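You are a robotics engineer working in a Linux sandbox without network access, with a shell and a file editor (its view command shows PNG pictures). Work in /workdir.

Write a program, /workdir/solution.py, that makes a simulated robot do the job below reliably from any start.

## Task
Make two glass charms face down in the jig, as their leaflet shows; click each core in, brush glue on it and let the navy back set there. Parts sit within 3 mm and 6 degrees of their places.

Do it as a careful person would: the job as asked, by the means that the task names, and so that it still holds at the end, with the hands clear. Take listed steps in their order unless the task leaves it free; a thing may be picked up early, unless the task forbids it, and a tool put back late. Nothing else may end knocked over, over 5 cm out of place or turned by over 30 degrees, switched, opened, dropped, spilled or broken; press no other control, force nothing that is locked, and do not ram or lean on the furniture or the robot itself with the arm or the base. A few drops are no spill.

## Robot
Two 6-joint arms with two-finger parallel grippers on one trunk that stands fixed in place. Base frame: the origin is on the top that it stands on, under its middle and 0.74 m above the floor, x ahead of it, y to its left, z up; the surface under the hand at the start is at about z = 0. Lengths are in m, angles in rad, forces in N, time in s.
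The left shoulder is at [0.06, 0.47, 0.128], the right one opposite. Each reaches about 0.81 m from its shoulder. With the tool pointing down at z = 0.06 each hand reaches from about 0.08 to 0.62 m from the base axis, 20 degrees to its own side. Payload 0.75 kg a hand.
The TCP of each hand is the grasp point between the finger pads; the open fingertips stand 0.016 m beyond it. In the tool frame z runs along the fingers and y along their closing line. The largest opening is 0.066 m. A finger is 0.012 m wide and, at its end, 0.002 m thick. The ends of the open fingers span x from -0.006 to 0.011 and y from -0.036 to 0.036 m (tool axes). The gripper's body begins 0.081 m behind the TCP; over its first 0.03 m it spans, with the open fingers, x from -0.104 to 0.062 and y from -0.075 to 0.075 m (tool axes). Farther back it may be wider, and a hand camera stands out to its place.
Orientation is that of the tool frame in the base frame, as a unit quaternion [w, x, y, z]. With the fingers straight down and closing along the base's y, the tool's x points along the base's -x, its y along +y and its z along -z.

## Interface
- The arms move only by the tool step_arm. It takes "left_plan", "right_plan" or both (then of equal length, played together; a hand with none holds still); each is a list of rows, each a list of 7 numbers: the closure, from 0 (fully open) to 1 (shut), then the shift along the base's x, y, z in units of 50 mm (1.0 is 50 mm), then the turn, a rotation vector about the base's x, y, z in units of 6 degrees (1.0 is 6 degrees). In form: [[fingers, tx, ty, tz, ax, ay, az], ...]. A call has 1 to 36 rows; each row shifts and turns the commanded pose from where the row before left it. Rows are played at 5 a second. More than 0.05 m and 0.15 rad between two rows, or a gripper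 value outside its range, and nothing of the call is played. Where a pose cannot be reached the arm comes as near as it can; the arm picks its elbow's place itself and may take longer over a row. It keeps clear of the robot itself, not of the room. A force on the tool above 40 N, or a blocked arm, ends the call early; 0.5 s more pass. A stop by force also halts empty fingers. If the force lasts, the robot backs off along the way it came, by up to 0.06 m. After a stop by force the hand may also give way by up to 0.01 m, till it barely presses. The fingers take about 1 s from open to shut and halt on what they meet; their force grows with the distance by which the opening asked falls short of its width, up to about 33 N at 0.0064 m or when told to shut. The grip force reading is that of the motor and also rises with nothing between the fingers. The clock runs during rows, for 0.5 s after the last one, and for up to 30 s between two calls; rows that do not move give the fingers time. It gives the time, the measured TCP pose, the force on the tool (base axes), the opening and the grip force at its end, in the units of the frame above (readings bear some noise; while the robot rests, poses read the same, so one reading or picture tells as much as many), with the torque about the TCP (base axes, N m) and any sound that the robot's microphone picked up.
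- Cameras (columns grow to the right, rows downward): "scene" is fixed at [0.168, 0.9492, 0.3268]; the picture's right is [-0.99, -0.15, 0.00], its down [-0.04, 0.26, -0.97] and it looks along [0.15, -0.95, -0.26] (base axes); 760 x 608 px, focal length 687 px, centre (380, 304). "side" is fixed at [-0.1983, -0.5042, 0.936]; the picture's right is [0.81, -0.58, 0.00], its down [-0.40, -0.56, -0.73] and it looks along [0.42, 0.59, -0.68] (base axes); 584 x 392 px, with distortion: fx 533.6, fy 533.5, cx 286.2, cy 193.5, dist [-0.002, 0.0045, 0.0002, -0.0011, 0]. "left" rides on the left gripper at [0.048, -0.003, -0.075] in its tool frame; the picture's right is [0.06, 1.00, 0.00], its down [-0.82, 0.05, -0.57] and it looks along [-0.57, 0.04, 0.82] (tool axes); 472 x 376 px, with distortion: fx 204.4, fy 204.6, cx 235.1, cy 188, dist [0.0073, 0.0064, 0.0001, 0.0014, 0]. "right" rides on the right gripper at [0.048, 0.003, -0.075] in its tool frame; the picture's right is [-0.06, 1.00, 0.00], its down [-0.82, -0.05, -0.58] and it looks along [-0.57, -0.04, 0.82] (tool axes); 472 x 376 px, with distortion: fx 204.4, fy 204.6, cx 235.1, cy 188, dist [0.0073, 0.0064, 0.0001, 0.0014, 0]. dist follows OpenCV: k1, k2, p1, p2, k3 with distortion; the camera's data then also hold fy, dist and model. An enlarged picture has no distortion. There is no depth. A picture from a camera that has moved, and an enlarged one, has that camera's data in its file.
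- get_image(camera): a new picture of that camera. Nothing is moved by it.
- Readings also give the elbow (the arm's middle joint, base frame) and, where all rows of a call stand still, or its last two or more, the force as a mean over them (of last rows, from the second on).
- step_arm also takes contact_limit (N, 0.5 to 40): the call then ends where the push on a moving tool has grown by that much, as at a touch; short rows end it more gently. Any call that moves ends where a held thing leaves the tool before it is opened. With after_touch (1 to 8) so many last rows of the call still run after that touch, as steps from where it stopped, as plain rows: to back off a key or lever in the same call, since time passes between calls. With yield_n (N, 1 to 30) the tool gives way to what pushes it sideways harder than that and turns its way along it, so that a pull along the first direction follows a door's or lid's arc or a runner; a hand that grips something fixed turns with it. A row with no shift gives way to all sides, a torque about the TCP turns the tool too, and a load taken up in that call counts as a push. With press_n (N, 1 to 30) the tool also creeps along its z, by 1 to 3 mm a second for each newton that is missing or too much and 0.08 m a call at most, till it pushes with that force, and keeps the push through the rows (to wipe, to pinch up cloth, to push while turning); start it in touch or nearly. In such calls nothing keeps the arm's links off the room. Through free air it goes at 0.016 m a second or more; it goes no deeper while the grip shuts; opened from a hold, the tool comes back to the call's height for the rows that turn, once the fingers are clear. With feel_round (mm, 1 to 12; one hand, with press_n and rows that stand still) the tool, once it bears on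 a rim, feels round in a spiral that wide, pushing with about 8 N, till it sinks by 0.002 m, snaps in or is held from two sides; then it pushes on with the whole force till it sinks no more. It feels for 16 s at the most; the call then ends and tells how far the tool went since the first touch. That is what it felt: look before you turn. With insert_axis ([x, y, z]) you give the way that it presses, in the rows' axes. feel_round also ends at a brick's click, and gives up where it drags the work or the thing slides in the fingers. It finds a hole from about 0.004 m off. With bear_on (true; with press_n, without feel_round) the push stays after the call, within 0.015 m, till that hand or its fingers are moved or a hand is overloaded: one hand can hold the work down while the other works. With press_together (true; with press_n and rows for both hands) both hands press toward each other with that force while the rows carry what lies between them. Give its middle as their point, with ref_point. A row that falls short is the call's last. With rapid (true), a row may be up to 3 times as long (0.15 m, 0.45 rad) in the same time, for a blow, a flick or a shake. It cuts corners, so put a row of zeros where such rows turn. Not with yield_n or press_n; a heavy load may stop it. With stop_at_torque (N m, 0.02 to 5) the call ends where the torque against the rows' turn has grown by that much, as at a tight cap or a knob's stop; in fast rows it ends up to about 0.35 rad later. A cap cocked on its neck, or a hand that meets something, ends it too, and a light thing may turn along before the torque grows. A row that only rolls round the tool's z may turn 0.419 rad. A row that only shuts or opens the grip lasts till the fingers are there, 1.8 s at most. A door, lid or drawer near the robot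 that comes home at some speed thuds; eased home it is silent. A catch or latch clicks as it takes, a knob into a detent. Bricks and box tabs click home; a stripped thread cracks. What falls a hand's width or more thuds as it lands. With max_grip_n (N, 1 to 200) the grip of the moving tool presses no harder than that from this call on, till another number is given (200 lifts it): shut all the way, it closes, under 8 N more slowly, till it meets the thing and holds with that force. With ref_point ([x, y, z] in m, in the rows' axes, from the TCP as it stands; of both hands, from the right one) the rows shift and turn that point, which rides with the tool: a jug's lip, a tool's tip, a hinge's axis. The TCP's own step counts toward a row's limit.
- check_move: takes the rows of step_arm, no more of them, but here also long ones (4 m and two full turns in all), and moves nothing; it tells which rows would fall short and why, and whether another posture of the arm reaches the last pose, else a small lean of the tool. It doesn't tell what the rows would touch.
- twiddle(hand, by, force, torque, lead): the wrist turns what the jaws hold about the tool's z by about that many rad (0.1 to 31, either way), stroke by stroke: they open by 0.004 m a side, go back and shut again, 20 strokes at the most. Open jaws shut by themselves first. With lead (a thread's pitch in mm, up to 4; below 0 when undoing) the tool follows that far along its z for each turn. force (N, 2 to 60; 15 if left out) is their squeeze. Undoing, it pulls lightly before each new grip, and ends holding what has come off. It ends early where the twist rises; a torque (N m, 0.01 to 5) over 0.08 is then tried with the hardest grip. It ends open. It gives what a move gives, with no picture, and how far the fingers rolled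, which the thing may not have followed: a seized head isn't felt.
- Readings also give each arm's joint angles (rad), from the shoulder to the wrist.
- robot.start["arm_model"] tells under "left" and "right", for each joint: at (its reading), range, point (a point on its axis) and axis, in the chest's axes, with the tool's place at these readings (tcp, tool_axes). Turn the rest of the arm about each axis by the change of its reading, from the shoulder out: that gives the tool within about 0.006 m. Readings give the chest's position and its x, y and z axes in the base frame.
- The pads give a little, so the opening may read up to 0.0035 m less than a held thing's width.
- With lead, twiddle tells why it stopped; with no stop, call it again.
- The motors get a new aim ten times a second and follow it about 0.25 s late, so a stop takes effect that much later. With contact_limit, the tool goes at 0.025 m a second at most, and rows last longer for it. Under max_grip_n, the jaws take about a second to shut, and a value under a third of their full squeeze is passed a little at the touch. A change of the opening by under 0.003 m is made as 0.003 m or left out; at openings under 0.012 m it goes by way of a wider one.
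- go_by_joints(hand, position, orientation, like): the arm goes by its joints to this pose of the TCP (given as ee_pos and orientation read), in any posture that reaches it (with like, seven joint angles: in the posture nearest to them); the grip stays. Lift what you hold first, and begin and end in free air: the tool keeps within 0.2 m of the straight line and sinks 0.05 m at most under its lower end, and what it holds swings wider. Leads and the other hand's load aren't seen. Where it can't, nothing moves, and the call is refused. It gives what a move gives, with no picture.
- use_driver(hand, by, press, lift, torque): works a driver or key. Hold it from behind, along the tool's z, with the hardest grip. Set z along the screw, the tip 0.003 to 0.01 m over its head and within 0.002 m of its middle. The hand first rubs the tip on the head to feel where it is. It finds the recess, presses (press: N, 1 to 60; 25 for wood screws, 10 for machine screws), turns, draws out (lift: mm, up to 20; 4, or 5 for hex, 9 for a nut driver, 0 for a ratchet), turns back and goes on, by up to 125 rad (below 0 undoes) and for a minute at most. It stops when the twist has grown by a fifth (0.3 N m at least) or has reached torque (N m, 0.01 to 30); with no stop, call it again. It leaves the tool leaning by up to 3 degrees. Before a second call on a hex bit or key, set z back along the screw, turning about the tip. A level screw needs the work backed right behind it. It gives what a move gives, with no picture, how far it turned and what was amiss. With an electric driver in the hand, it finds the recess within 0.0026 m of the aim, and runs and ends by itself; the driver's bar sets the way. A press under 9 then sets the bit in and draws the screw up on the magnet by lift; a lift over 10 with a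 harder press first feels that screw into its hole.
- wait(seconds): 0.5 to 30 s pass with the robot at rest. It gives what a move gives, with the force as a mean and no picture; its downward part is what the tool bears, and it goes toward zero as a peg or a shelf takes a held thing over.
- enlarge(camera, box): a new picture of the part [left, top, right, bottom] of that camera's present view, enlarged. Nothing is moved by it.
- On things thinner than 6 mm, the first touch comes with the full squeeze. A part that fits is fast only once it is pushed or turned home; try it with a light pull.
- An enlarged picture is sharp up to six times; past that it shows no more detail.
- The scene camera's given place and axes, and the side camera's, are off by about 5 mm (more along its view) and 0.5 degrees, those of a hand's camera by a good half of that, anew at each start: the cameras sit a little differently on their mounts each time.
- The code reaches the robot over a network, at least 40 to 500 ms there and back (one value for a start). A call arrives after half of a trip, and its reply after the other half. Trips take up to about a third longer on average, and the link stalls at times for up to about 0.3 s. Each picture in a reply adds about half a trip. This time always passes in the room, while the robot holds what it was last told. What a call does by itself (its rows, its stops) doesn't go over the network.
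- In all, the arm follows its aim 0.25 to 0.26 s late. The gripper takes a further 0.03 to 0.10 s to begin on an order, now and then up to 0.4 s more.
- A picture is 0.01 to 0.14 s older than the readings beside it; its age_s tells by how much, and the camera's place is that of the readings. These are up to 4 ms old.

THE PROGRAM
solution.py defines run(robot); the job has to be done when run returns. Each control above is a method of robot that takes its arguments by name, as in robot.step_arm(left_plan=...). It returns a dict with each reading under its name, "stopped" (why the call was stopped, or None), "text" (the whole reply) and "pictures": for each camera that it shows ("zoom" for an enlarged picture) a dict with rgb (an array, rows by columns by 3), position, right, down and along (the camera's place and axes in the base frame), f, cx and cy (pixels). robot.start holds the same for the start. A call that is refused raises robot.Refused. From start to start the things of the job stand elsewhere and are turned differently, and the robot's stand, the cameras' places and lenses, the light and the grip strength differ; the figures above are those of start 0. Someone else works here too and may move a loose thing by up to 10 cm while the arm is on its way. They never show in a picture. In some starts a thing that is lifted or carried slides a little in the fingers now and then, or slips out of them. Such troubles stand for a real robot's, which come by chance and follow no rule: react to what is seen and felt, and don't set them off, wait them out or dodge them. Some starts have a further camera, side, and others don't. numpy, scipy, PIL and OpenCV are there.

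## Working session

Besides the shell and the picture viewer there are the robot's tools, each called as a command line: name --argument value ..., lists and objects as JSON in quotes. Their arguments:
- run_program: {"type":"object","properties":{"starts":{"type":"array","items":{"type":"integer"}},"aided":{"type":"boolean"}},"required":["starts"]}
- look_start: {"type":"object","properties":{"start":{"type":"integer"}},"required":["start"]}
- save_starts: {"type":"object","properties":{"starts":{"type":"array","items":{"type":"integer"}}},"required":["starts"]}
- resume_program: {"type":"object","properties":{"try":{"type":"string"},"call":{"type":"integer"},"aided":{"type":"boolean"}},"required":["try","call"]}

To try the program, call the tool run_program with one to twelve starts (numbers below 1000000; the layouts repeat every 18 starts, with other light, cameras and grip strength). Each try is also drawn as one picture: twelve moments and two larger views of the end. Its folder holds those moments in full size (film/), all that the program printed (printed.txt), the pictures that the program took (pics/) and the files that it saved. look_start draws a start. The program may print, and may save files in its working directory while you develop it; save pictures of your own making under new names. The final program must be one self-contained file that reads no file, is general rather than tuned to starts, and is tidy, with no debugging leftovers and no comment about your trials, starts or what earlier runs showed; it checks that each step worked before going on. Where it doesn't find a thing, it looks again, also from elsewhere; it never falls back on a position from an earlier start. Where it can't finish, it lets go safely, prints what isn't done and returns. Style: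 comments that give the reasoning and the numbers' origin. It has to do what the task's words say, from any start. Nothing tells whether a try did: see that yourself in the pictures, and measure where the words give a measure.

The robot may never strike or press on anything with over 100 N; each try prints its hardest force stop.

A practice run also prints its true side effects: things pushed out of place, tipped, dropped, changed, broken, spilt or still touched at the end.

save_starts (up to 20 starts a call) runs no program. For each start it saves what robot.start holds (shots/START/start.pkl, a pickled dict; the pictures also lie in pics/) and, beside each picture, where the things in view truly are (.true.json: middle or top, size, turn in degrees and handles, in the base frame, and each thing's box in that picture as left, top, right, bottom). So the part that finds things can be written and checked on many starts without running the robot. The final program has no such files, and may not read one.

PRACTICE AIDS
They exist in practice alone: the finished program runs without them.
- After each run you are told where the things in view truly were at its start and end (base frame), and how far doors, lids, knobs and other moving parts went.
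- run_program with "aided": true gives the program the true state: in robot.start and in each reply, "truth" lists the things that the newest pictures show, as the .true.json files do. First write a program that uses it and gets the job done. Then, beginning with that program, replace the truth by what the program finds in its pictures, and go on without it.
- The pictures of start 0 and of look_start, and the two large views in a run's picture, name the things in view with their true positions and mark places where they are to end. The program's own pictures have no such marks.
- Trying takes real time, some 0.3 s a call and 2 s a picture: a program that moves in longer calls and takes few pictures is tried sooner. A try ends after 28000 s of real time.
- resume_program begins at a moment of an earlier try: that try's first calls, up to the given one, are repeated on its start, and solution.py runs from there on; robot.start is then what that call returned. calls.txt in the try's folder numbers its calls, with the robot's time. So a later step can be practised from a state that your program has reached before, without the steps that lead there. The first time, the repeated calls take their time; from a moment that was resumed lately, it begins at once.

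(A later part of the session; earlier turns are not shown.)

run_program --starts '[66,67,68,69,70,84,85,86,87,88,89,91]'

```text
start 66: the program ran to its end; ended at 1362 s after 438 calls; force stops 0; side effects: none; picture: runs/102_start66/film.png
truly, at the start (base frame, m): brass bezel middle [0.375, 0.475, 0.004], turned 80.0 degrees; glass cabochon middle [0.253, 0.374, 0.018], turned -84.0 degrees; picture disc middle [0.34, 0.313, 0.019], turned -84.0 degrees; navy card back middle [0.412, 0.321, 0.019], turned -84.0 degrees; brass bezel middle [0.152, -0.032, 0.004], turned 145.0 degrees; glass cabochon middle [0.253, -0.093, 0.018], turned -91.0 degrees; picture disc middle [0.334, -0.024, 0.019], turned -91.0 degrees; navy card back middle [0.406, -0.024, 0.019], turned -91.0 degrees; inked core middle [0.333, 0.383, 0.02], turned -84.0 degrees; inked core middle [0.333, -0.094, 0.02], turned -91.0 degrees; brush glue middle [0.398, -0.094, 0.068], turned -91.0 degrees; right layer board middle [0.329, -0.059, 0.022], turned -91.0 degrees; spine strap middle [0.235, -0.199, 0.021], turned -90.0 degrees; album page middle [0.375, -0.199, 0.017], turned -90.0 degrees; trim board middle [0.235, -0.225, 0.008], turned -90.0 degrees; flower medallion middle [0.235, -0.249, 0.02], turned -90.0 degrees
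truly, at the end (base frame, m): brass bezel middle [0.294, 0.2, 0.024], turned -91.0 degrees; glass cabochon middle [0.284, 0.2, 0.02], turned -90.0 degrees; picture disc middle [0.284, 0.2, 0.024], turned -91.0 degrees; navy card back middle [0.284, 0.2, 0.028], turned -91.0 degrees; brass bezel middle [0.294, 0.12, 0.024], turned -90.0 degrees; glass cabochon middle [0.285, 0.12, 0.02], turned -90.0 degrees; picture disc middle [0.284, 0.12, 0.024], turned -91.0 degrees; navy card back middle [0.285, 0.12, 0.028], turned -91.0 degrees; inked core middle [0.284, 0.2, 0.026], turned -91.0 degrees; inked core middle [0.285, 0.121, 0.026], turned -91.0 degrees; album front cover middle [0.375, -0.375, 0.018], turned -90.0 degrees; album page middle [0.375, -0.463, 0.017], turned -90.0 degrees; page board middle [0.375, -0.375, 0.008], turned -90.0 degrees; left layer board middle [0.332, 0.348, 0.009], turned -84.0 degrees; album page middle [0.375, -0.287, 0.017], turned -90.0 degrees; album back cover middle [0.235, -0.375, 0.012], turned -90.0 degrees
Done: both charms are made.

start 67: the program ran to its end; ended at 1203 s after 433 calls; force stops 0; side effects: none; picture: runs/102_start67/film.png
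truly, at the start (base frame, m): brass bezel middle [0.141, 0.134, 0.004], turned -50.0 degrees; glass cabochon middle [0.241, 0.447, 0.018], turned -100.0 degrees; picture disc middle [0.308, 0.364, 0.019], turned -100.0 degrees; navy card back middle [0.379, 0.352, 0.019], turned -100.0 degrees; brass bezel middle [0.389, 0.154, 0.004], turned 173.0 degrees; glass cabochon middle [0.125, -0.07, 0.018], turned -90.0 degrees; picture disc middle [0.206, -0.001, 0.019], turned -90.0 degrees; navy card back middle [0.278, -0.002, 0.019], turned -90.0 degrees; inked core middle [0.32, 0.433, 0.02], turned -100.0 degrees; inked core middle [0.205, -0.071, 0.02], turned -90.0 degrees; album page middle [0.375, -0.463, 0.017], turned -90.0 degrees; album page middle [0.375, -0.551, 0.017], turned -90.0 degrees; album front cover middle [0.375, -0.375, 0.018], turned -90.0 degrees; album leaflet middle [0.559, -0.375, 0.133], turned -90.0 degrees; page board middle [0.375, -0.375, 0.008], turned -90.0 degrees; nut board middle [0.245, -0.525, 0.004], turned -90.0 degrees
truly, at the end (base frame, m): brass bezel middle [0.294, 0.121, 0.024], turned -88.0 degrees; glass cabochon middle [0.284, 0.201, 0.02], turned -90.0 degrees; picture disc middle [0.284, 0.201, 0.024], turned -89.0 degrees; navy card back middle [0.284, 0.201, 0.028], turned -90.0 degrees; brass bezel middle [0.294, 0.2, 0.024], turned -91.0 degrees; glass cabochon middle [0.285, 0.121, 0.02], turned -89.0 degrees; picture disc middle [0.285, 0.121, 0.024], turned -89.0 degrees; navy card back middle [0.288, 0.125, 0.028], turned -89.0 degrees; inked core middle [0.284, 0.2, 0.026], turned -90.0 degrees; inked core middle [0.285, 0.121, 0.026], turned -90.0 degrees; album page middle [0.375, -0.463, 0.017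], turned -90.0 degrees; album page middle [0.375, -0.551, 0.017], turned -90.0 degrees; album front cover middle [0.375, -0.375, 0.018], turned -90.0 degrees; album leaflet middle [0.559, -0.375, 0.133], turned -90.0 degrees; page board middle [0.375, -0.375, 0.008], turned -90.0 degrees; nut board middle [0.245, -0.525, 0.004], turned -90.0 degrees
Trouble: the held thing has left the fingers.
Trouble: the held thing has left the fingers.
Trouble: the held thing has left the fingers.
Not done: the right back has stuck 5.0 mm and 1 degrees off its place.

start 68: the program ran to its end; ended at 1300 s after 498 calls; force stops 0; side effects: none; picture: runs/102_start68/film.png
truly, at the start (base frame, m): brass bezel middle [0.2, 0.145, 0.004], turned -145.0 degrees; glass cabochon middle [0.161, 0.36, 0.018], turned -78.0 degrees; picture disc middle [0.254, 0.309, 0.019], turned -78.0 degrees; navy card back middle [0.324, 0.324, 0.019], turned -78.0 degrees; brass bezel middle [0.375, 0.203, 0.004], turned 178.0 degrees; glass cabochon middle [0.208, -0.086, 0.018], turned -86.0 degrees; picture disc middle [0.283, -0.011, 0.019], turned -86.0 degrees; navy card back middle [0.355, -0.006, 0.019], turned -86.0 degrees; inked core middle [0.239, 0.377, 0.02], turned -78.0 degrees; inked core middle [0.288, -0.081, 0.02], turned -86.0 degrees; brush glue middle [0.353, -0.076, 0.068], turned -86.0 degrees; right layer board middle [0.281, -0.046, 0.022], turned -86.0 degrees; spine strap middle [0.235, -0.199, 0.021], turned -90.0 degrees; album page middle [0.375, -0.199, 0.017], turned -90.0 degrees; sample charm middle [0.312, 0.393, 0.014], turned -78.0 degrees; charm leaflet middle [0.558, 0.118, 0.133], turned -94.0 degrees
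truly, at the end (base frame, m): brass bezel middle [0.294, 0.12, 0.024], turned -90.0 degrees; glass cabochon middle [0.285, 0.2, 0.02], turned -82.0 degrees; picture disc middle [0.285, 0.201, 0.024], turned -89.0 degrees; navy card back middle [0.285, 0.201, 0.028], turned -90.0 degrees; brass bezel middle [0.294, 0.201, 0.024], turned -89.0 degrees; glass cabochon middle [0.284, 0.121, 0.02], turned -89.0 degrees; picture disc middle [0.284, 0.121, 0.024], turned -88.0 degrees; navy card back middle [0.284, 0.121, 0.028], turned -90.0 degrees; inked core middle [0.285, 0.201, 0.026], turned -90.0 degrees; inked core middle [0.284, 0.12, 0.026], turned -83.0 degrees; left layer board middle [0.242, 0.342, 0.009], turned -78.0 degrees; album front cover middle [0.375, -0.375, 0.018], turned -90.0 degrees; album page middle [0.375, -0.463, 0.017], turned -90.0 degrees; page board middle [0.375, -0.375, 0.008], turned -90.0 degrees; album page middle [0.375, -0.287, 0.017], turned -90.0 degrees; sample charm middle [0.312, 0.393, 0.014], turned -78.0 degrees
Trouble: the held thing has left the fingers.
Trouble: the left glass isn't in the bezel.
Trouble: the held thing has left the fingers.
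Trouble: the right core didn't lie right.
Done: both charms are made.

start 69: the program ran to its end; ended at 1360 s after 510 calls; force stops 0; side effects: none; picture: runs/102_start69/film.png
truly, at the start (base frame, m): brass bezel middle [0.417, 0.176, 0.004], turned 149.0 degrees; glass cabochon middle [0.22, 0.432, 0.018], turned -110.0 degrees; picture disc middle [0.27, 0.339, 0.019], turned -110.0 degrees; navy card back middle [0.338, 0.314, 0.019], turned -110.0 degrees; brass bezel middle [0.148, 0.194, 0.004], turned -136.0 degrees; glass cabochon middle [0.228, -0.063, 0.018], turned -100.0 degrees; picture disc middle [0.319, -0.008, 0.019], turned -100.0 degrees; navy card back middle [0.39, -0.02, 0.019], turned -100.0 degrees; inked core middle [0.295, 0.404, 0.02], turned -110.0 degrees; inked core middle [0.307, -0.077, 0.02], turned -100.0 degrees; album page middle [0.375, -0.463, 0.017], turned -90.0 degrees; album page middle [0.375, -0.551, 0.017], turned -90.0 degrees; album front cover middle [0.375, -0.375, 0.018], turned -90.0 degrees; album leaflet middle [0.559, -0.375, 0.133], turned -90.0 degrees; page board middle [0.375, -0.375, 0.008], turned -90.0 degrees; nut board middle [0.245, -0.525, 0.004], turned -90.0 degrees
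truly, at the end (base frame, m): brass bezel middle [0.294, 0.121, 0.024], turned -89.0 degrees; glass cabochon middle [0.284, 0.2, 0.02], turned -92.0 degrees; picture disc middle [0.283, 0.2, 0.024], turned -91.0 degrees; navy card back middle [0.284, 0.2, 0.028], turned -91.0 degrees; brass bezel middle [0.293, 0.2, 0.024], turned -91.0 degrees; glass cabochon middle [0.285, 0.121, 0.02], turned -90.0 degrees; picture disc middle [0.285, 0.121, 0.024], turned -90.0 degrees; navy card back middle [0.285, 0.121, 0.028], turned -91.0 degrees; inked core middle [0.284, 0.2, 0.026], turned -91.0 degrees; inked core middle [0.285, 0.121, 0.026], turned -91.0 degrees; album page middle [0.375, -0.463, 0.017], turned -90.0 degrees; album page middle [0.375, -0.551, 0.017], turned -90.0 degrees; album front cover middle [0.375, -0.375, 0.018], turned -90.0 degrees; album leaflet middle [0.559, -0.375, 0.133], turned -90.0 degrees; page board middle [0.375, -0.375, 0.008], turned -90.0 degrees; nut board middle [0.245, -0.525, 0.004], turned -90.0 degrees
Trouble: the held thing has left the fingers.
Trouble: the arm would meet the robot's body.
Trouble: the held thing has left the fingers.
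Trouble: the held thing has left the fingers.
Trouble: the left picture didn't lie right.
Done: both charms are made.

start 70: the program ran to its end; ended at 1939 s after 794 calls; force stops 0; side effects: none; picture: runs/102_start70/film.png
truly, at the start (base frame, m): brass bezel middle [0.233, 0.377, 0.012], turned 33.0 degrees; glass cabochon middle [0.208, 0.458, 0.018], turned -102.0 degrees; picture disc middle [0.272, 0.373, 0.019], turned -102.0 degrees; navy card back middle [0.343, 0.359, 0.019], turned -102.0 degrees; brass bezel middle [0.392, 0.03, 0.009], turned -95.0 degrees; glass cabochon middle [0.25, -0.094, 0.018], turned -87.0 degrees; picture disc middle [0.327, -0.021, 0.019], turned -87.0 degrees; navy card back middle [0.399, -0.017, 0.019], turned -87.0 degrees; inked core middle [0.287, 0.442, 0.02], turned -102.0 degrees; inked core middle [0.33, -0.091, 0.02], turned -87.0 degrees; album page middle [0.375, -0.463, 0.017], turned -90.0 degrees; album page middle [0.375, -0.551, 0.017], turned -90.0 degrees; album front cover middle [0.375, -0.375, 0.018], turned -90.0 degrees; album leaflet middle [0.559, -0.375, 0.133], turned -90.0 degrees; page board middle [0.375, -0.375, 0.008], turned -90.0 degrees; nut board middle [0.245, -0.525, 0.004], turned -90.0 degrees
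truly, at the end (base frame, m): brass bezel middle [0.294, 0.2, 0.024], turned -90.0 degrees; glass cabochon middle [0.285, 0.2, 0.02], turned -90.0 degrees; picture disc middle [0.285, 0.2, 0.024], turned -90.0 degrees; navy card back middle [0.311, 0.352, 0.009], turned -53.0 degrees; brass bezel middle [0.294, 0.119, 0.024], turned -91.0 degrees; glass cabochon middle [0.285, 0.119, 0.02], turned -89.0 degrees; picture disc middle [0.285, 0.12, 0.024], turned -91.0 degrees; navy card back middle [0.399, -0.016, 0.019], turned -87.0 degrees; inked core middle [0.284, 0.2, 0.026], turned -90.0 degrees; inked core middle [0.285, 0.12, 0.026], turned -90.0 degrees; brush glue middle [0.396, -0.087, 0.068], turned -86.0 degrees; album page middle [0.375, -0.199, 0.017], turned -90.0 degrees; spine strap middle [0.235, -0.199, 0.021], turned -90.0 degrees; album page middle [0.375, -0.287, 0.017], turned -90.0 degrees; flower medallion middle [0.235, -0.249, 0.02], turned -90.0 degrees; album page middle [0.375, -0.463, 0.017], turned -90.0 degrees
Trouble: the held thing has left the fingers.
Trouble: the edge isn't where it was.
Trouble: the edge isn't where it was.
Trouble: the fingers didn't close on the back.
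Trouble: the held thing has left the fingers.
Not done, because there is no room to slide a disc: gluing the left back on, gluing the right back on, letting the glue set.

start 84: the program ran to its end; ended at 1109 s after 459 calls; force stops 0; side effects: none; picture: runs/102_start84/film.png
truly, at the start (base frame, m): brass bezel middle [0.375, 0.475, 0.004], turned 80.0 degrees; glass cabochon middle [0.253, 0.374, 0.018], turned -84.0 degrees; picture disc middle [0.34, 0.313, 0.019], turned -84.0 degrees; navy card back middle [0.412, 0.321, 0.019], turned -84.0 degrees; brass bezel middle [0.152, -0.032, 0.004], turned 145.0 degrees; glass cabochon middle [0.253, -0.093, 0.018], turned -91.0 degrees; picture disc middle [0.334, -0.024, 0.019], turned -91.0 degrees; navy card back middle [0.406, -0.024, 0.019], turned -91.0 degrees; inked core middle [0.333, 0.383, 0.02], turned -84.0 degrees; inked core middle [0.333, -0.094, 0.02], turned -91.0 degrees; album page middle [0.375, -0.463, 0.017], turned -90.0 degrees; album page middle [0.375, -0.551, 0.017], turned -90.0 degrees; album front cover middle [0.375, -0.375, 0.018], turned -90.0 degrees; album leaflet middle [0.559, -0.375, 0.133], turned -90.0 degrees; page board middle [0.375, -0.375, 0.008], turned -90.0 degrees; nut board middle [0.245, -0.525, 0.004], turned -90.0 degrees
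truly, at the end (base frame, m): brass bezel middle [0.294, 0.2, 0.024], turned -91.0 degrees; glass cabochon middle [0.285, 0.201, 0.02], turned -91.0 degrees; picture disc middle [0.285, 0.201, 0.024], turned -90.0 degrees; navy card back middle [0.285, 0.201, 0.028], turned -91.0 degrees; brass bezel middle [0.294, 0.12, 0.024], turned -90.0 degrees; glass cabochon middle [0.284, 0.12, 0.02], turned -90.0 degrees; picture disc middle [0.284, 0.12, 0.024], turned -91.0 degrees; navy card back middle [0.405, -0.024, 0.019], turned -91.0 degrees; inked core middle [0.285, 0.201, 0.026], turned -89.0 degrees; inked core middle [0.284, 0.12, 0.026], turned -91.0 degrees; brush glue middle [0.397, -0.094, 0.068], turned -81.0 degrees; album page middle [0.375, -0.463, 0.017], turned -90.0 degrees; album page middle [0.375, -0.551, 0.017], turned -90.0 degrees; album front cover middle [0.375, -0.375, 0.018], turned -90.0 degrees; album leaflet middle [0.559, -0.375, 0.133], turned -90.0 degrees; page board middle [0.375, -0.375, 0.008], turned -90.0 degrees
Trouble: the held thing has left the fingers.
Trouble: the brush isn't seen between the fingers.
Trouble: the brush isn't seen between the fingers.
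Trouble: the brush isn't seen between the fingers.
Trouble: the brush isn't seen between the fingers.
Trouble: the brush isn't seen between the fingers.
Trouble: the brush isn't seen between the fingers.
Trouble: the brush isn't seen between the fingers.
Trouble: the brush isn't seen between the fingers.
Trouble: the brush isn't seen between the fingers.
Not done, because the brush isn't seen between the fingers: gluing the right back on, letting the glue set.
Trouble: the brush isn't seen between the fingers.
Trouble: the brush isn't seen between the fingers.
Trouble: the brush isn't seen between the fingers.
Trouble: the brush isn't seen between the fingers.
Trouble: the brush isn't seen between the fingers.
Trouble: the brush isn't seen between the fingers.
Trouble: the brush isn't seen between the fingers.
Trouble: the brush isn't seen between the fingers.
Trouble: the brush isn't seen between the fingers.
What is held can't be put back: the brush isn't seen between the fingers.

start 85: the program ran to its end; ended at 1283 s after 454 calls; force stops 0; side effects: none; picture: runs/102_start85/film.png
truly, at the start (base frame, m): brass bezel middle [0.141, 0.134, 0.004], turned -50.0 degrees; glass cabochon middle [0.241, 0.447, 0.018], turned -100.0 degrees; picture disc middle [0.308, 0.364, 0.019], turned -100.0 degrees; navy card back middle [0.379, 0.352, 0.019], turned -100.0 degrees; brass bezel middle [0.389, 0.154, 0.004], turned 173.0 degrees; glass cabochon middle [0.125, -0.07, 0.018], turned -90.0 degrees; picture disc middle [0.206, -0.001, 0.019], turned -90.0 degrees; navy card back middle [0.278, -0.002, 0.019], turned -90.0 degrees; inked core middle [0.32, 0.433, 0.02], turned -100.0 degrees; inked core middle [0.205, -0.071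, 0.02], turned -90.0 degrees; album page middle [0.375, -0.463, 0.017], turned -90.0 degrees; album page middle [0.375, -0.551, 0.017], turned -90.0 degrees; album front cover middle [0.375, -0.375, 0.018], turned -90.0 degrees; album leaflet middle [0.559, -0.375, 0.133], turned -90.0 degrees; page board middle [0.375, -0.375, 0.008], turned -90.0 degrees; nut board middle [0.245, -0.525, 0.004], turned -90.0 degrees
truly, at the end (base frame, m): brass bezel middle [0.294, 0.12, 0.024], turned -91.0 degrees; glass cabochon middle [0.285, 0.201, 0.02], turned -90.0 degrees; picture disc middle [0.285, 0.201, 0.024], turned -90.0 degrees; navy card back middle [0.285, 0.201, 0.028], turned -90.0 degrees; brass bezel middle [0.294, 0.201, 0.024], turned -88.0 degrees; glass cabochon middle [0.284, 0.121, 0.02], turned -90.0 degrees; picture disc middle [0.284, 0.12, 0.024], turned -90.0 degrees; navy card back middle [0.285, 0.121, 0.029], turned -90.0 degrees; inked core middle [0.285, 0.201, 0.026], turned -90.0 degrees; inked core middle [0.284, 0.12, 0.026], turned -90.0 degrees; album page middle [0.375, -0.463, 0.017], turned -90.0 degrees; album page middle [0.375, -0.551, 0.017], turned -90.0 degrees; album front cover middle [0.375, -0.375, 0.018], turned -90.0 degrees; album leaflet middle [0.559, -0.375, 0.133], turned -90.0 degrees; page board middle [0.375, -0.375, 0.008], turned -90.0 degrees; nut board middle [0.245, -0.525, 0.004], turned -90.0 degrees
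Trouble: the right bezel isn't where it was.
Done: both charms are made.

start 86: the program ran to its end; ended at 1150 s after 417 calls; force stops 0; side effects: none; picture: runs/102_start86/film.png
truly, at the start (base frame, m): brass bezel middle [0.2, 0.145, 0.004], turned -145.0 degrees; glass cabochon middle [0.161, 0.36, 0.018], turned -78.0 degrees; picture disc middle [0.254, 0.309, 0.019], turned -78.0 degrees; navy card back middle [0.324, 0.324, 0.019], turned -78.0 degrees; brass bezel middle [0.375, 0.203, 0.004], turned 178.0 degrees; glass cabochon middle [0.208, -0.086, 0.018], turned -86.0 degrees; picture disc middle [0.283, -0.011, 0.019], turned -86.0 degrees; navy card back middle [0.355, -0.006, 0.019], turned -86.0 degrees; inked core middle [0.239, 0.377, 0.02], turned -78.0 degrees; inked core middle [0.288, -0.081, 0.02], turned -86.0 degrees; album page middle [0.375, -0.463, 0.017], turned -90.0 degrees; album page middle [0.375, -0.551, 0.017], turned -90.0 degrees; album front cover middle [0.375, -0.375, 0.018], turned -90.0 degrees; album leaflet middle [0.559, -0.375, 0.133], turned -90.0 degrees; page board middle [0.375, -0.375, 0.008], turned -90.0 degrees; nut board middle [0.245, -0.525, 0.004], turned -90.0 degrees
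truly, at the end (base frame, m): brass bezel middle [0.294, 0.12, 0.024], turned -90.0 degrees; glass cabochon middle [0.284, 0.2, 0.02], turned -90.0 degrees; picture disc middle [0.284, 0.2, 0.024], turned -90.0 degrees; navy card back middle [0.284, 0.201, 0.028], turned -90.0 degrees; brass bezel middle [0.294, 0.2, 0.024], turned -89.0 degrees; glass cabochon middle [0.285, 0.12, 0.02], turned -90.0 degrees; picture disc middle [0.285, 0.12, 0.024], turned -90.0 degrees; navy card back middle [0.285, 0.121, 0.028], turned -90.0 degrees; inked core middle [0.284, 0.2, 0.026], turned -90.0 degrees; inked core middle [0.285, 0.12, 0.026], turned -90.0 degrees; album page middle [0.375, -0.463, 0.017], turned -90.0 degrees; album page middle [0.375, -0.551, 0.017], turned -90.0 degrees; album front cover middle [0.375, -0.375, 0.018], turned -90.0 degrees; album leaflet middle [0.559, -0.375, 0.133], turned -90.0 degrees; page board middle [0.375, -0.375, 0.008], turned -90.0 degrees; left layer board middle [0.242, 0.342, 0.009], turned -78.0 degrees
Done: both charms are made.

start 87: the program ran to its end; ended at 1215 s after 464 calls; force stops 0; side effects: none; picture: runs/102_start87/film.png
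truly, at the start (base frame, m): brass bezel middle [0.417, 0.176, 0.004], turned 149.0 degrees; glass cabochon middle [0.22, 0.432, 0.018], turned -110.0 degrees; picture disc middle [0.27, 0.339, 0.019], turned -110.0 degrees; navy card back middle [0.338, 0.314, 0.019], turned -110.0 degrees; brass bezel middle [0.148, 0.194, 0.004], turned -136.0 degrees; glass cabochon middle [0.228, -0.063, 0.018], turned -100.0 degrees; picture disc middle [0.319, -0.008, 0.019], turned -100.0 degrees; navy card back middle [0.39, -0.02, 0.019], turned -100.0 degrees; inked core middle [0.295, 0.404, 0.02], turned -110.0 degrees; inked core middle [0.307, -0.077, 0.02], turned -100.0 degrees; album page middle [0.375, -0.463, 0.017], turned -90.0 degrees; album page middle [0.375, -0.551, 0.017], turned -90.0 degrees; album front cover middle [0.375, -0.375, 0.018], turned -90.0 degrees; album leaflet middle [0.559, -0.375, 0.133], turned -90.0 degrees; page board middle [0.375, -0.375, 0.008], turned -90.0 degrees; nut board middle [0.245, -0.525, 0.004], turned -90.0 degrees
truly, at the end (base frame, m): brass bezel middle [0.294, 0.12, 0.024], turned -89.0 degrees; glass cabochon middle [0.284, 0.201, 0.02], turned -92.0 degrees; picture disc middle [0.284, 0.201, 0.024], turned -90.0 degrees; navy card back middle [0.285, 0.2, 0.028], turned -90.0 degrees; brass bezel middle [0.294, 0.2, 0.024], turned -93.0 degrees; glass cabochon middle [0.284, 0.12, 0.02], turned -91.0 degrees; picture disc middle [0.284, 0.12, 0.024], turned -91.0 degrees; navy card back middle [0.284, 0.12, 0.028], turned -91.0 degrees; inked core middle [0.284, 0.201, 0.026], turned -91.0 degrees; inked core middle [0.284, 0.12, 0.026], turned -90.0 degrees; album page middle [0.375, -0.463, 0.017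], turned -90.0 degrees; album page middle [0.375, -0.551, 0.017], turned -90.0 degrees; album front cover middle [0.375, -0.375, 0.018], turned -90.0 degrees; album leaflet middle [0.559, -0.375, 0.133], turned -90.0 degrees; page board middle [0.375, -0.375, 0.008], turned -90.0 degrees; album page middle [0.375, -0.287, 0.017], turned -90.0 degrees
Trouble: the held thing has left the fingers.
Trouble: the left back isn't in the bezel.
Trouble: the brush isn't seen between the fingers.
Done: both charms are made.

start 88: the program ran to its end; ended at 1406 s after 515 calls; force stops 0; side effects: none; picture: runs/102_start88/film.png
truly, at the start (base frame, m): brass bezel middle [0.233, 0.377, 0.012], turned 33.0 degrees; glass cabochon middle [0.208, 0.458, 0.018], turned -102.0 degrees; picture disc middle [0.272, 0.373, 0.019], turned -102.0 degrees; navy card back middle [0.343, 0.359, 0.019], turned -102.0 degrees; brass bezel middle [0.392, 0.03, 0.009], turned -95.0 degrees; glass cabochon middle [0.25, -0.094, 0.018], turned -87.0 degrees; picture disc middle [0.327, -0.021, 0.019], turned -87.0 degrees; navy card back middle [0.399, -0.017, 0.019], turned -87.0 degrees; inked core middle [0.287, 0.442, 0.02], turned -102.0 degrees; inked core middle [0.33, -0.091, 0.02], turned -87.0 degrees; brush glue middle [0.395, -0.088, 0.068], turned -87.0 degrees; right layer board middle [0.324, -0.056, 0.022], turned -87.0 degrees; spine strap middle [0.235, -0.199, 0.021], turned -90.0 degrees; album page middle [0.375, -0.199, 0.017], turned -90.0 degrees; trim board middle [0.235, -0.225, 0.008], turned -90.0 degrees; flower medallion middle [0.235, -0.249, 0.02], turned -90.0 degrees
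truly, at the end (base frame, m): brass bezel middle [0.294, 0.2, 0.024], turned -91.0 degrees; glass cabochon middle [0.285, 0.2, 0.02], turned -91.0 degrees; picture disc middle [0.284, 0.2, 0.024], turned -89.0 degrees; navy card back middle [0.284, 0.2, 0.028], turned -90.0 degrees; brass bezel middle [0.294, 0.12, 0.024], turned -88.0 degrees; glass cabochon middle [0.284, 0.12, 0.02], turned -87.0 degrees; picture disc middle [0.285, 0.12, 0.024], turned -91.0 degrees; navy card back middle [0.284, 0.12, 0.028], turned -90.0 degrees; inked core middle [0.284, 0.2, 0.026], turned -89.0 degrees; inked core middle [0.284, 0.12, 0.026], turned -90.0 degrees; album front cover middle [0.375, -0.375, 0.018], turned -90.0 degrees; album page middle [0.375, -0.463, 0.017], turned -90.0 degrees; page board middle [0.375, -0.375, 0.008], turned -90.0 degrees; album page middle [0.375, -0.287, 0.017], turned -90.0 degrees; album back cover middle [0.235, -0.375, 0.012], turned -90.0 degrees; album leaflet middle [0.559, -0.375, 0.133], turned -90.0 degrees
Trouble: the held thing has left the fingers.
Trouble: the left picture didn't lie right.
Trouble: the held thing has left the fingers.
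Trouble: the brush isn't seen between the fingers.
Trouble: the brush isn't seen between the fingers.
Trouble: the brush isn't seen between the fingers.
Trouble: the brush isn't seen between the fingers.
Done: both charms are made.

start 89: the program ran to its end; ended at 1105 s after 409 calls; force stops 0; side effects: none; picture: runs/102_start89/film.png
truly, at the start (base frame, m): brass bezel middle [0.403, 0.135, 0.004], turned -157.0 degrees; glass cabochon middle [0.208, 0.437, 0.018], turned -81.0 degrees; picture disc middle [0.298, 0.381, 0.019], turned -81.0 degrees; navy card back middle [0.369, 0.393, 0.019], turned -81.0 degrees; brass bezel middle [0.118, 0.194, 0.004], turned 43.0 degrees; glass cabochon middle [0.268, -0.091, 0.018], turned -88.0 degrees; picture disc middle [0.345, -0.018, 0.019], turned -88.0 degrees; navy card back middle [0.417, -0.016, 0.019], turned -88.0 degrees; inked core middle [0.287, 0.45, 0.02], turned -81.0 degrees; inked core middle [0.348, -0.088, 0.02], turned -88.0 degrees; album page middle [0.375, -0.463, 0.017], turned -90.0 degrees; album page middle [0.375, -0.551, 0.017], turned -90.0 degrees; album front cover middle [0.375, -0.375, 0.018], turned -90.0 degrees; album leaflet middle [0.559, -0.375, 0.133], turned -90.0 degrees; page board middle [0.375, -0.375, 0.008], turned -90.0 degrees; nut board middle [0.245, -0.525, 0.004], turned -90.0 degrees
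truly, at the end (base frame, m): brass bezel middle [0.294, 0.12, 0.024], turned -91.0 degrees; glass cabochon middle [0.284, 0.2, 0.02], turned -90.0 degrees; picture disc middle [0.284, 0.2, 0.024], turned -90.0 degrees; navy card back middle [0.285, 0.2, 0.028], turned -91.0 degrees; brass bezel middle [0.294, 0.2, 0.024], turned -90.0 degrees; glass cabochon middle [0.284, 0.12, 0.02], turned -90.0 degrees; picture disc middle [0.284, 0.12, 0.024], turned -91.0 degrees; navy card back middle [0.284, 0.12, 0.028], turned -91.0 degrees; inked core middle [0.284, 0.2, 0.026], turned -90.0 degrees; inked core middle [0.284, 0.12, 0.026], turned -90.0 degrees; album page middle [0.375, -0.463, 0.017], turned -90.0 degrees; album page middle [0.375, -0.551, 0.017], turned -90.0 degrees; album front cover middle [0.375, -0.375, 0.018], turned -90.0 degrees; album leaflet middle [0.559, -0.375, 0.133], turned -90.0 degrees; page board middle [0.375, -0.375, 0.008], turned -90.0 degrees; nut board middle [0.245, -0.525, 0.004], turned -90.0 degrees
Done: both charms are made.

start 91: the program ran to its end; ended at 1349 s after 461 calls; force stops 0; side effects: none; picture: runs/102_start91/film.png
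truly, at the start (base frame, m): brass bezel middle [0.409, 0.14, 0.004], turned -16.0 degrees; glass cabochon middle [0.272, 0.449, 0.018], turned -118.0 degrees; picture disc middle [0.31, 0.35, 0.019], turned -118.0 degrees; navy card back middle [0.374, 0.316, 0.019], turned -118.0 degrees; brass bezel middle [0.167, -0.104, 0.004], turned -29.0 degrees; glass cabochon middle [0.283, -0.077, 0.018], turned -89.0 degrees; picture disc middle [0.361, -0.005, 0.019], turned -89.0 degrees; navy card back middle [0.433, -0.004, 0.019], turned -89.0 degrees; inked core middle [0.343, 0.411, 0.02], turned -118.0 degrees; inked core middle [0.363, -0.075, 0.02], turned -89.0 degrees; album page middle [0.375, -0.463, 0.017], turned -90.0 degrees; album page middle [0.375, -0.551, 0.017], turned -90.0 degrees; album front cover middle [0.375, -0.375, 0.018], turned -90.0 degrees; album leaflet middle [0.559, -0.375, 0.133], turned -90.0 degrees; page board middle [0.375, -0.375, 0.008], turned -90.0 degrees; nut board middle [0.245, -0.525, 0.004], turned -90.0 degrees
truly, at the end (base frame, m): brass bezel middle [0.294, 0.2, 0.024], turned -90.0 degrees; glass cabochon middle [0.285, 0.2, 0.02], turned -90.0 degrees; picture disc middle [0.285, 0.201, 0.024], turned -90.0 degrees; navy card back middle [0.284, 0.201, 0.028], turned -90.0 degrees; brass bezel middle [0.294, 0.121, 0.024], turned -89.0 degrees; glass cabochon middle [0.285, 0.121, 0.02], turned -90.0 degrees; picture disc middle [0.285, 0.12, 0.024], turned -91.0 degrees; navy card back middle [0.285, 0.121, 0.028], turned -90.0 degrees; inked core middle [0.285, 0.2, 0.026], turned -90.0 degrees; inked core middle [0.285, 0.121, 0.026], turned -89.0 degrees; album page middle [0.375, -0.463, 0.017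], turned -90.0 degrees; album page middle [0.375, -0.551, 0.017], turned -90.0 degrees; album front cover middle [0.375, -0.375, 0.018], turned -90.0 degrees; album leaflet middle [0.559, -0.375, 0.133], turned -90.0 degrees; page board middle [0.375, -0.375, 0.008], turned -90.0 degrees; nut board middle [0.245, -0.525, 0.004], turned -90.0 degrees
Trouble: the left bezel isn't where it was.
Done: both charms are made.
```

```bash
cd /workdir && cp solution.py solution_102.py.bak && cp -r src src_bak8 && ls src tools && wc -l src/*.py
```

```text
src:
00_doc.py
10_core.py
20_shapes.py
30_find.py
40_arm.py
50_room.py
60_bench.py
70_job.py
80_run.py

tools:
cal1.py
cal2.py
calls.py
census.py
census2.py
crop.py
dev.py
dims.py
drops.py
e.py
e1.py
e2.py
e3.py
e4.py
e5.py
e6.py
e70.py
e71.py
e_brush.py
e_fix88.py
e_fix90.py
e_flats.py
e_gap.py
e_hang.py
e_ring.py
e_show.py
e_turn.py
ed.py
endyaw.py
firstmiss.py
grain.py
grain2.py
held.py
jl.py
kin.py
lanes.py
legs.py
legs2.py
lib.py
meas.py
mkinsp.py
mkres.py
mont.py
opentime.py
over.py
path.py
q90.py
q91.py
reach.py
reach2.py
rnd.py
rnd2.py
rolls.py
see.py
showchk.py
showchk2.py
showik.py
still.py
t1.py
t10.py
t11.py
t12.py
t13.py
t14.py
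t15.py
t16.py
t17.py
t18.py
t19.py
t2.py
t20.py
t21.py
t22.py
t23.py
t24.py
t25.py
t26.py
t27.py
t28.py
t29.py
t3.py
t30.py
t31.py
t32.py
t33.py
t34.py
t35.py
t36.py
t37.py
t38.py
t39.py
t4.py
t40.py
t41.py
t42.py
t43.py
t5.py
t6.py
t7.py
t8.py
t9.py
tabmap.py
tq.py
trace.py
truth.py
unused.py
v.py
woodz.py
yawbez.py
yawplot.py
yaws.py
yawsrc.py
    10 src/00_doc.py
   401 src/10_core.py
   227 src/20_shapes.py
   260 src/30_find.py
   179 src/40_arm.py
   123 src/50_room.py
   384 src/60_bench.py
   845 src/70_job.py
     4 src/80_run.py
  2433 total
```

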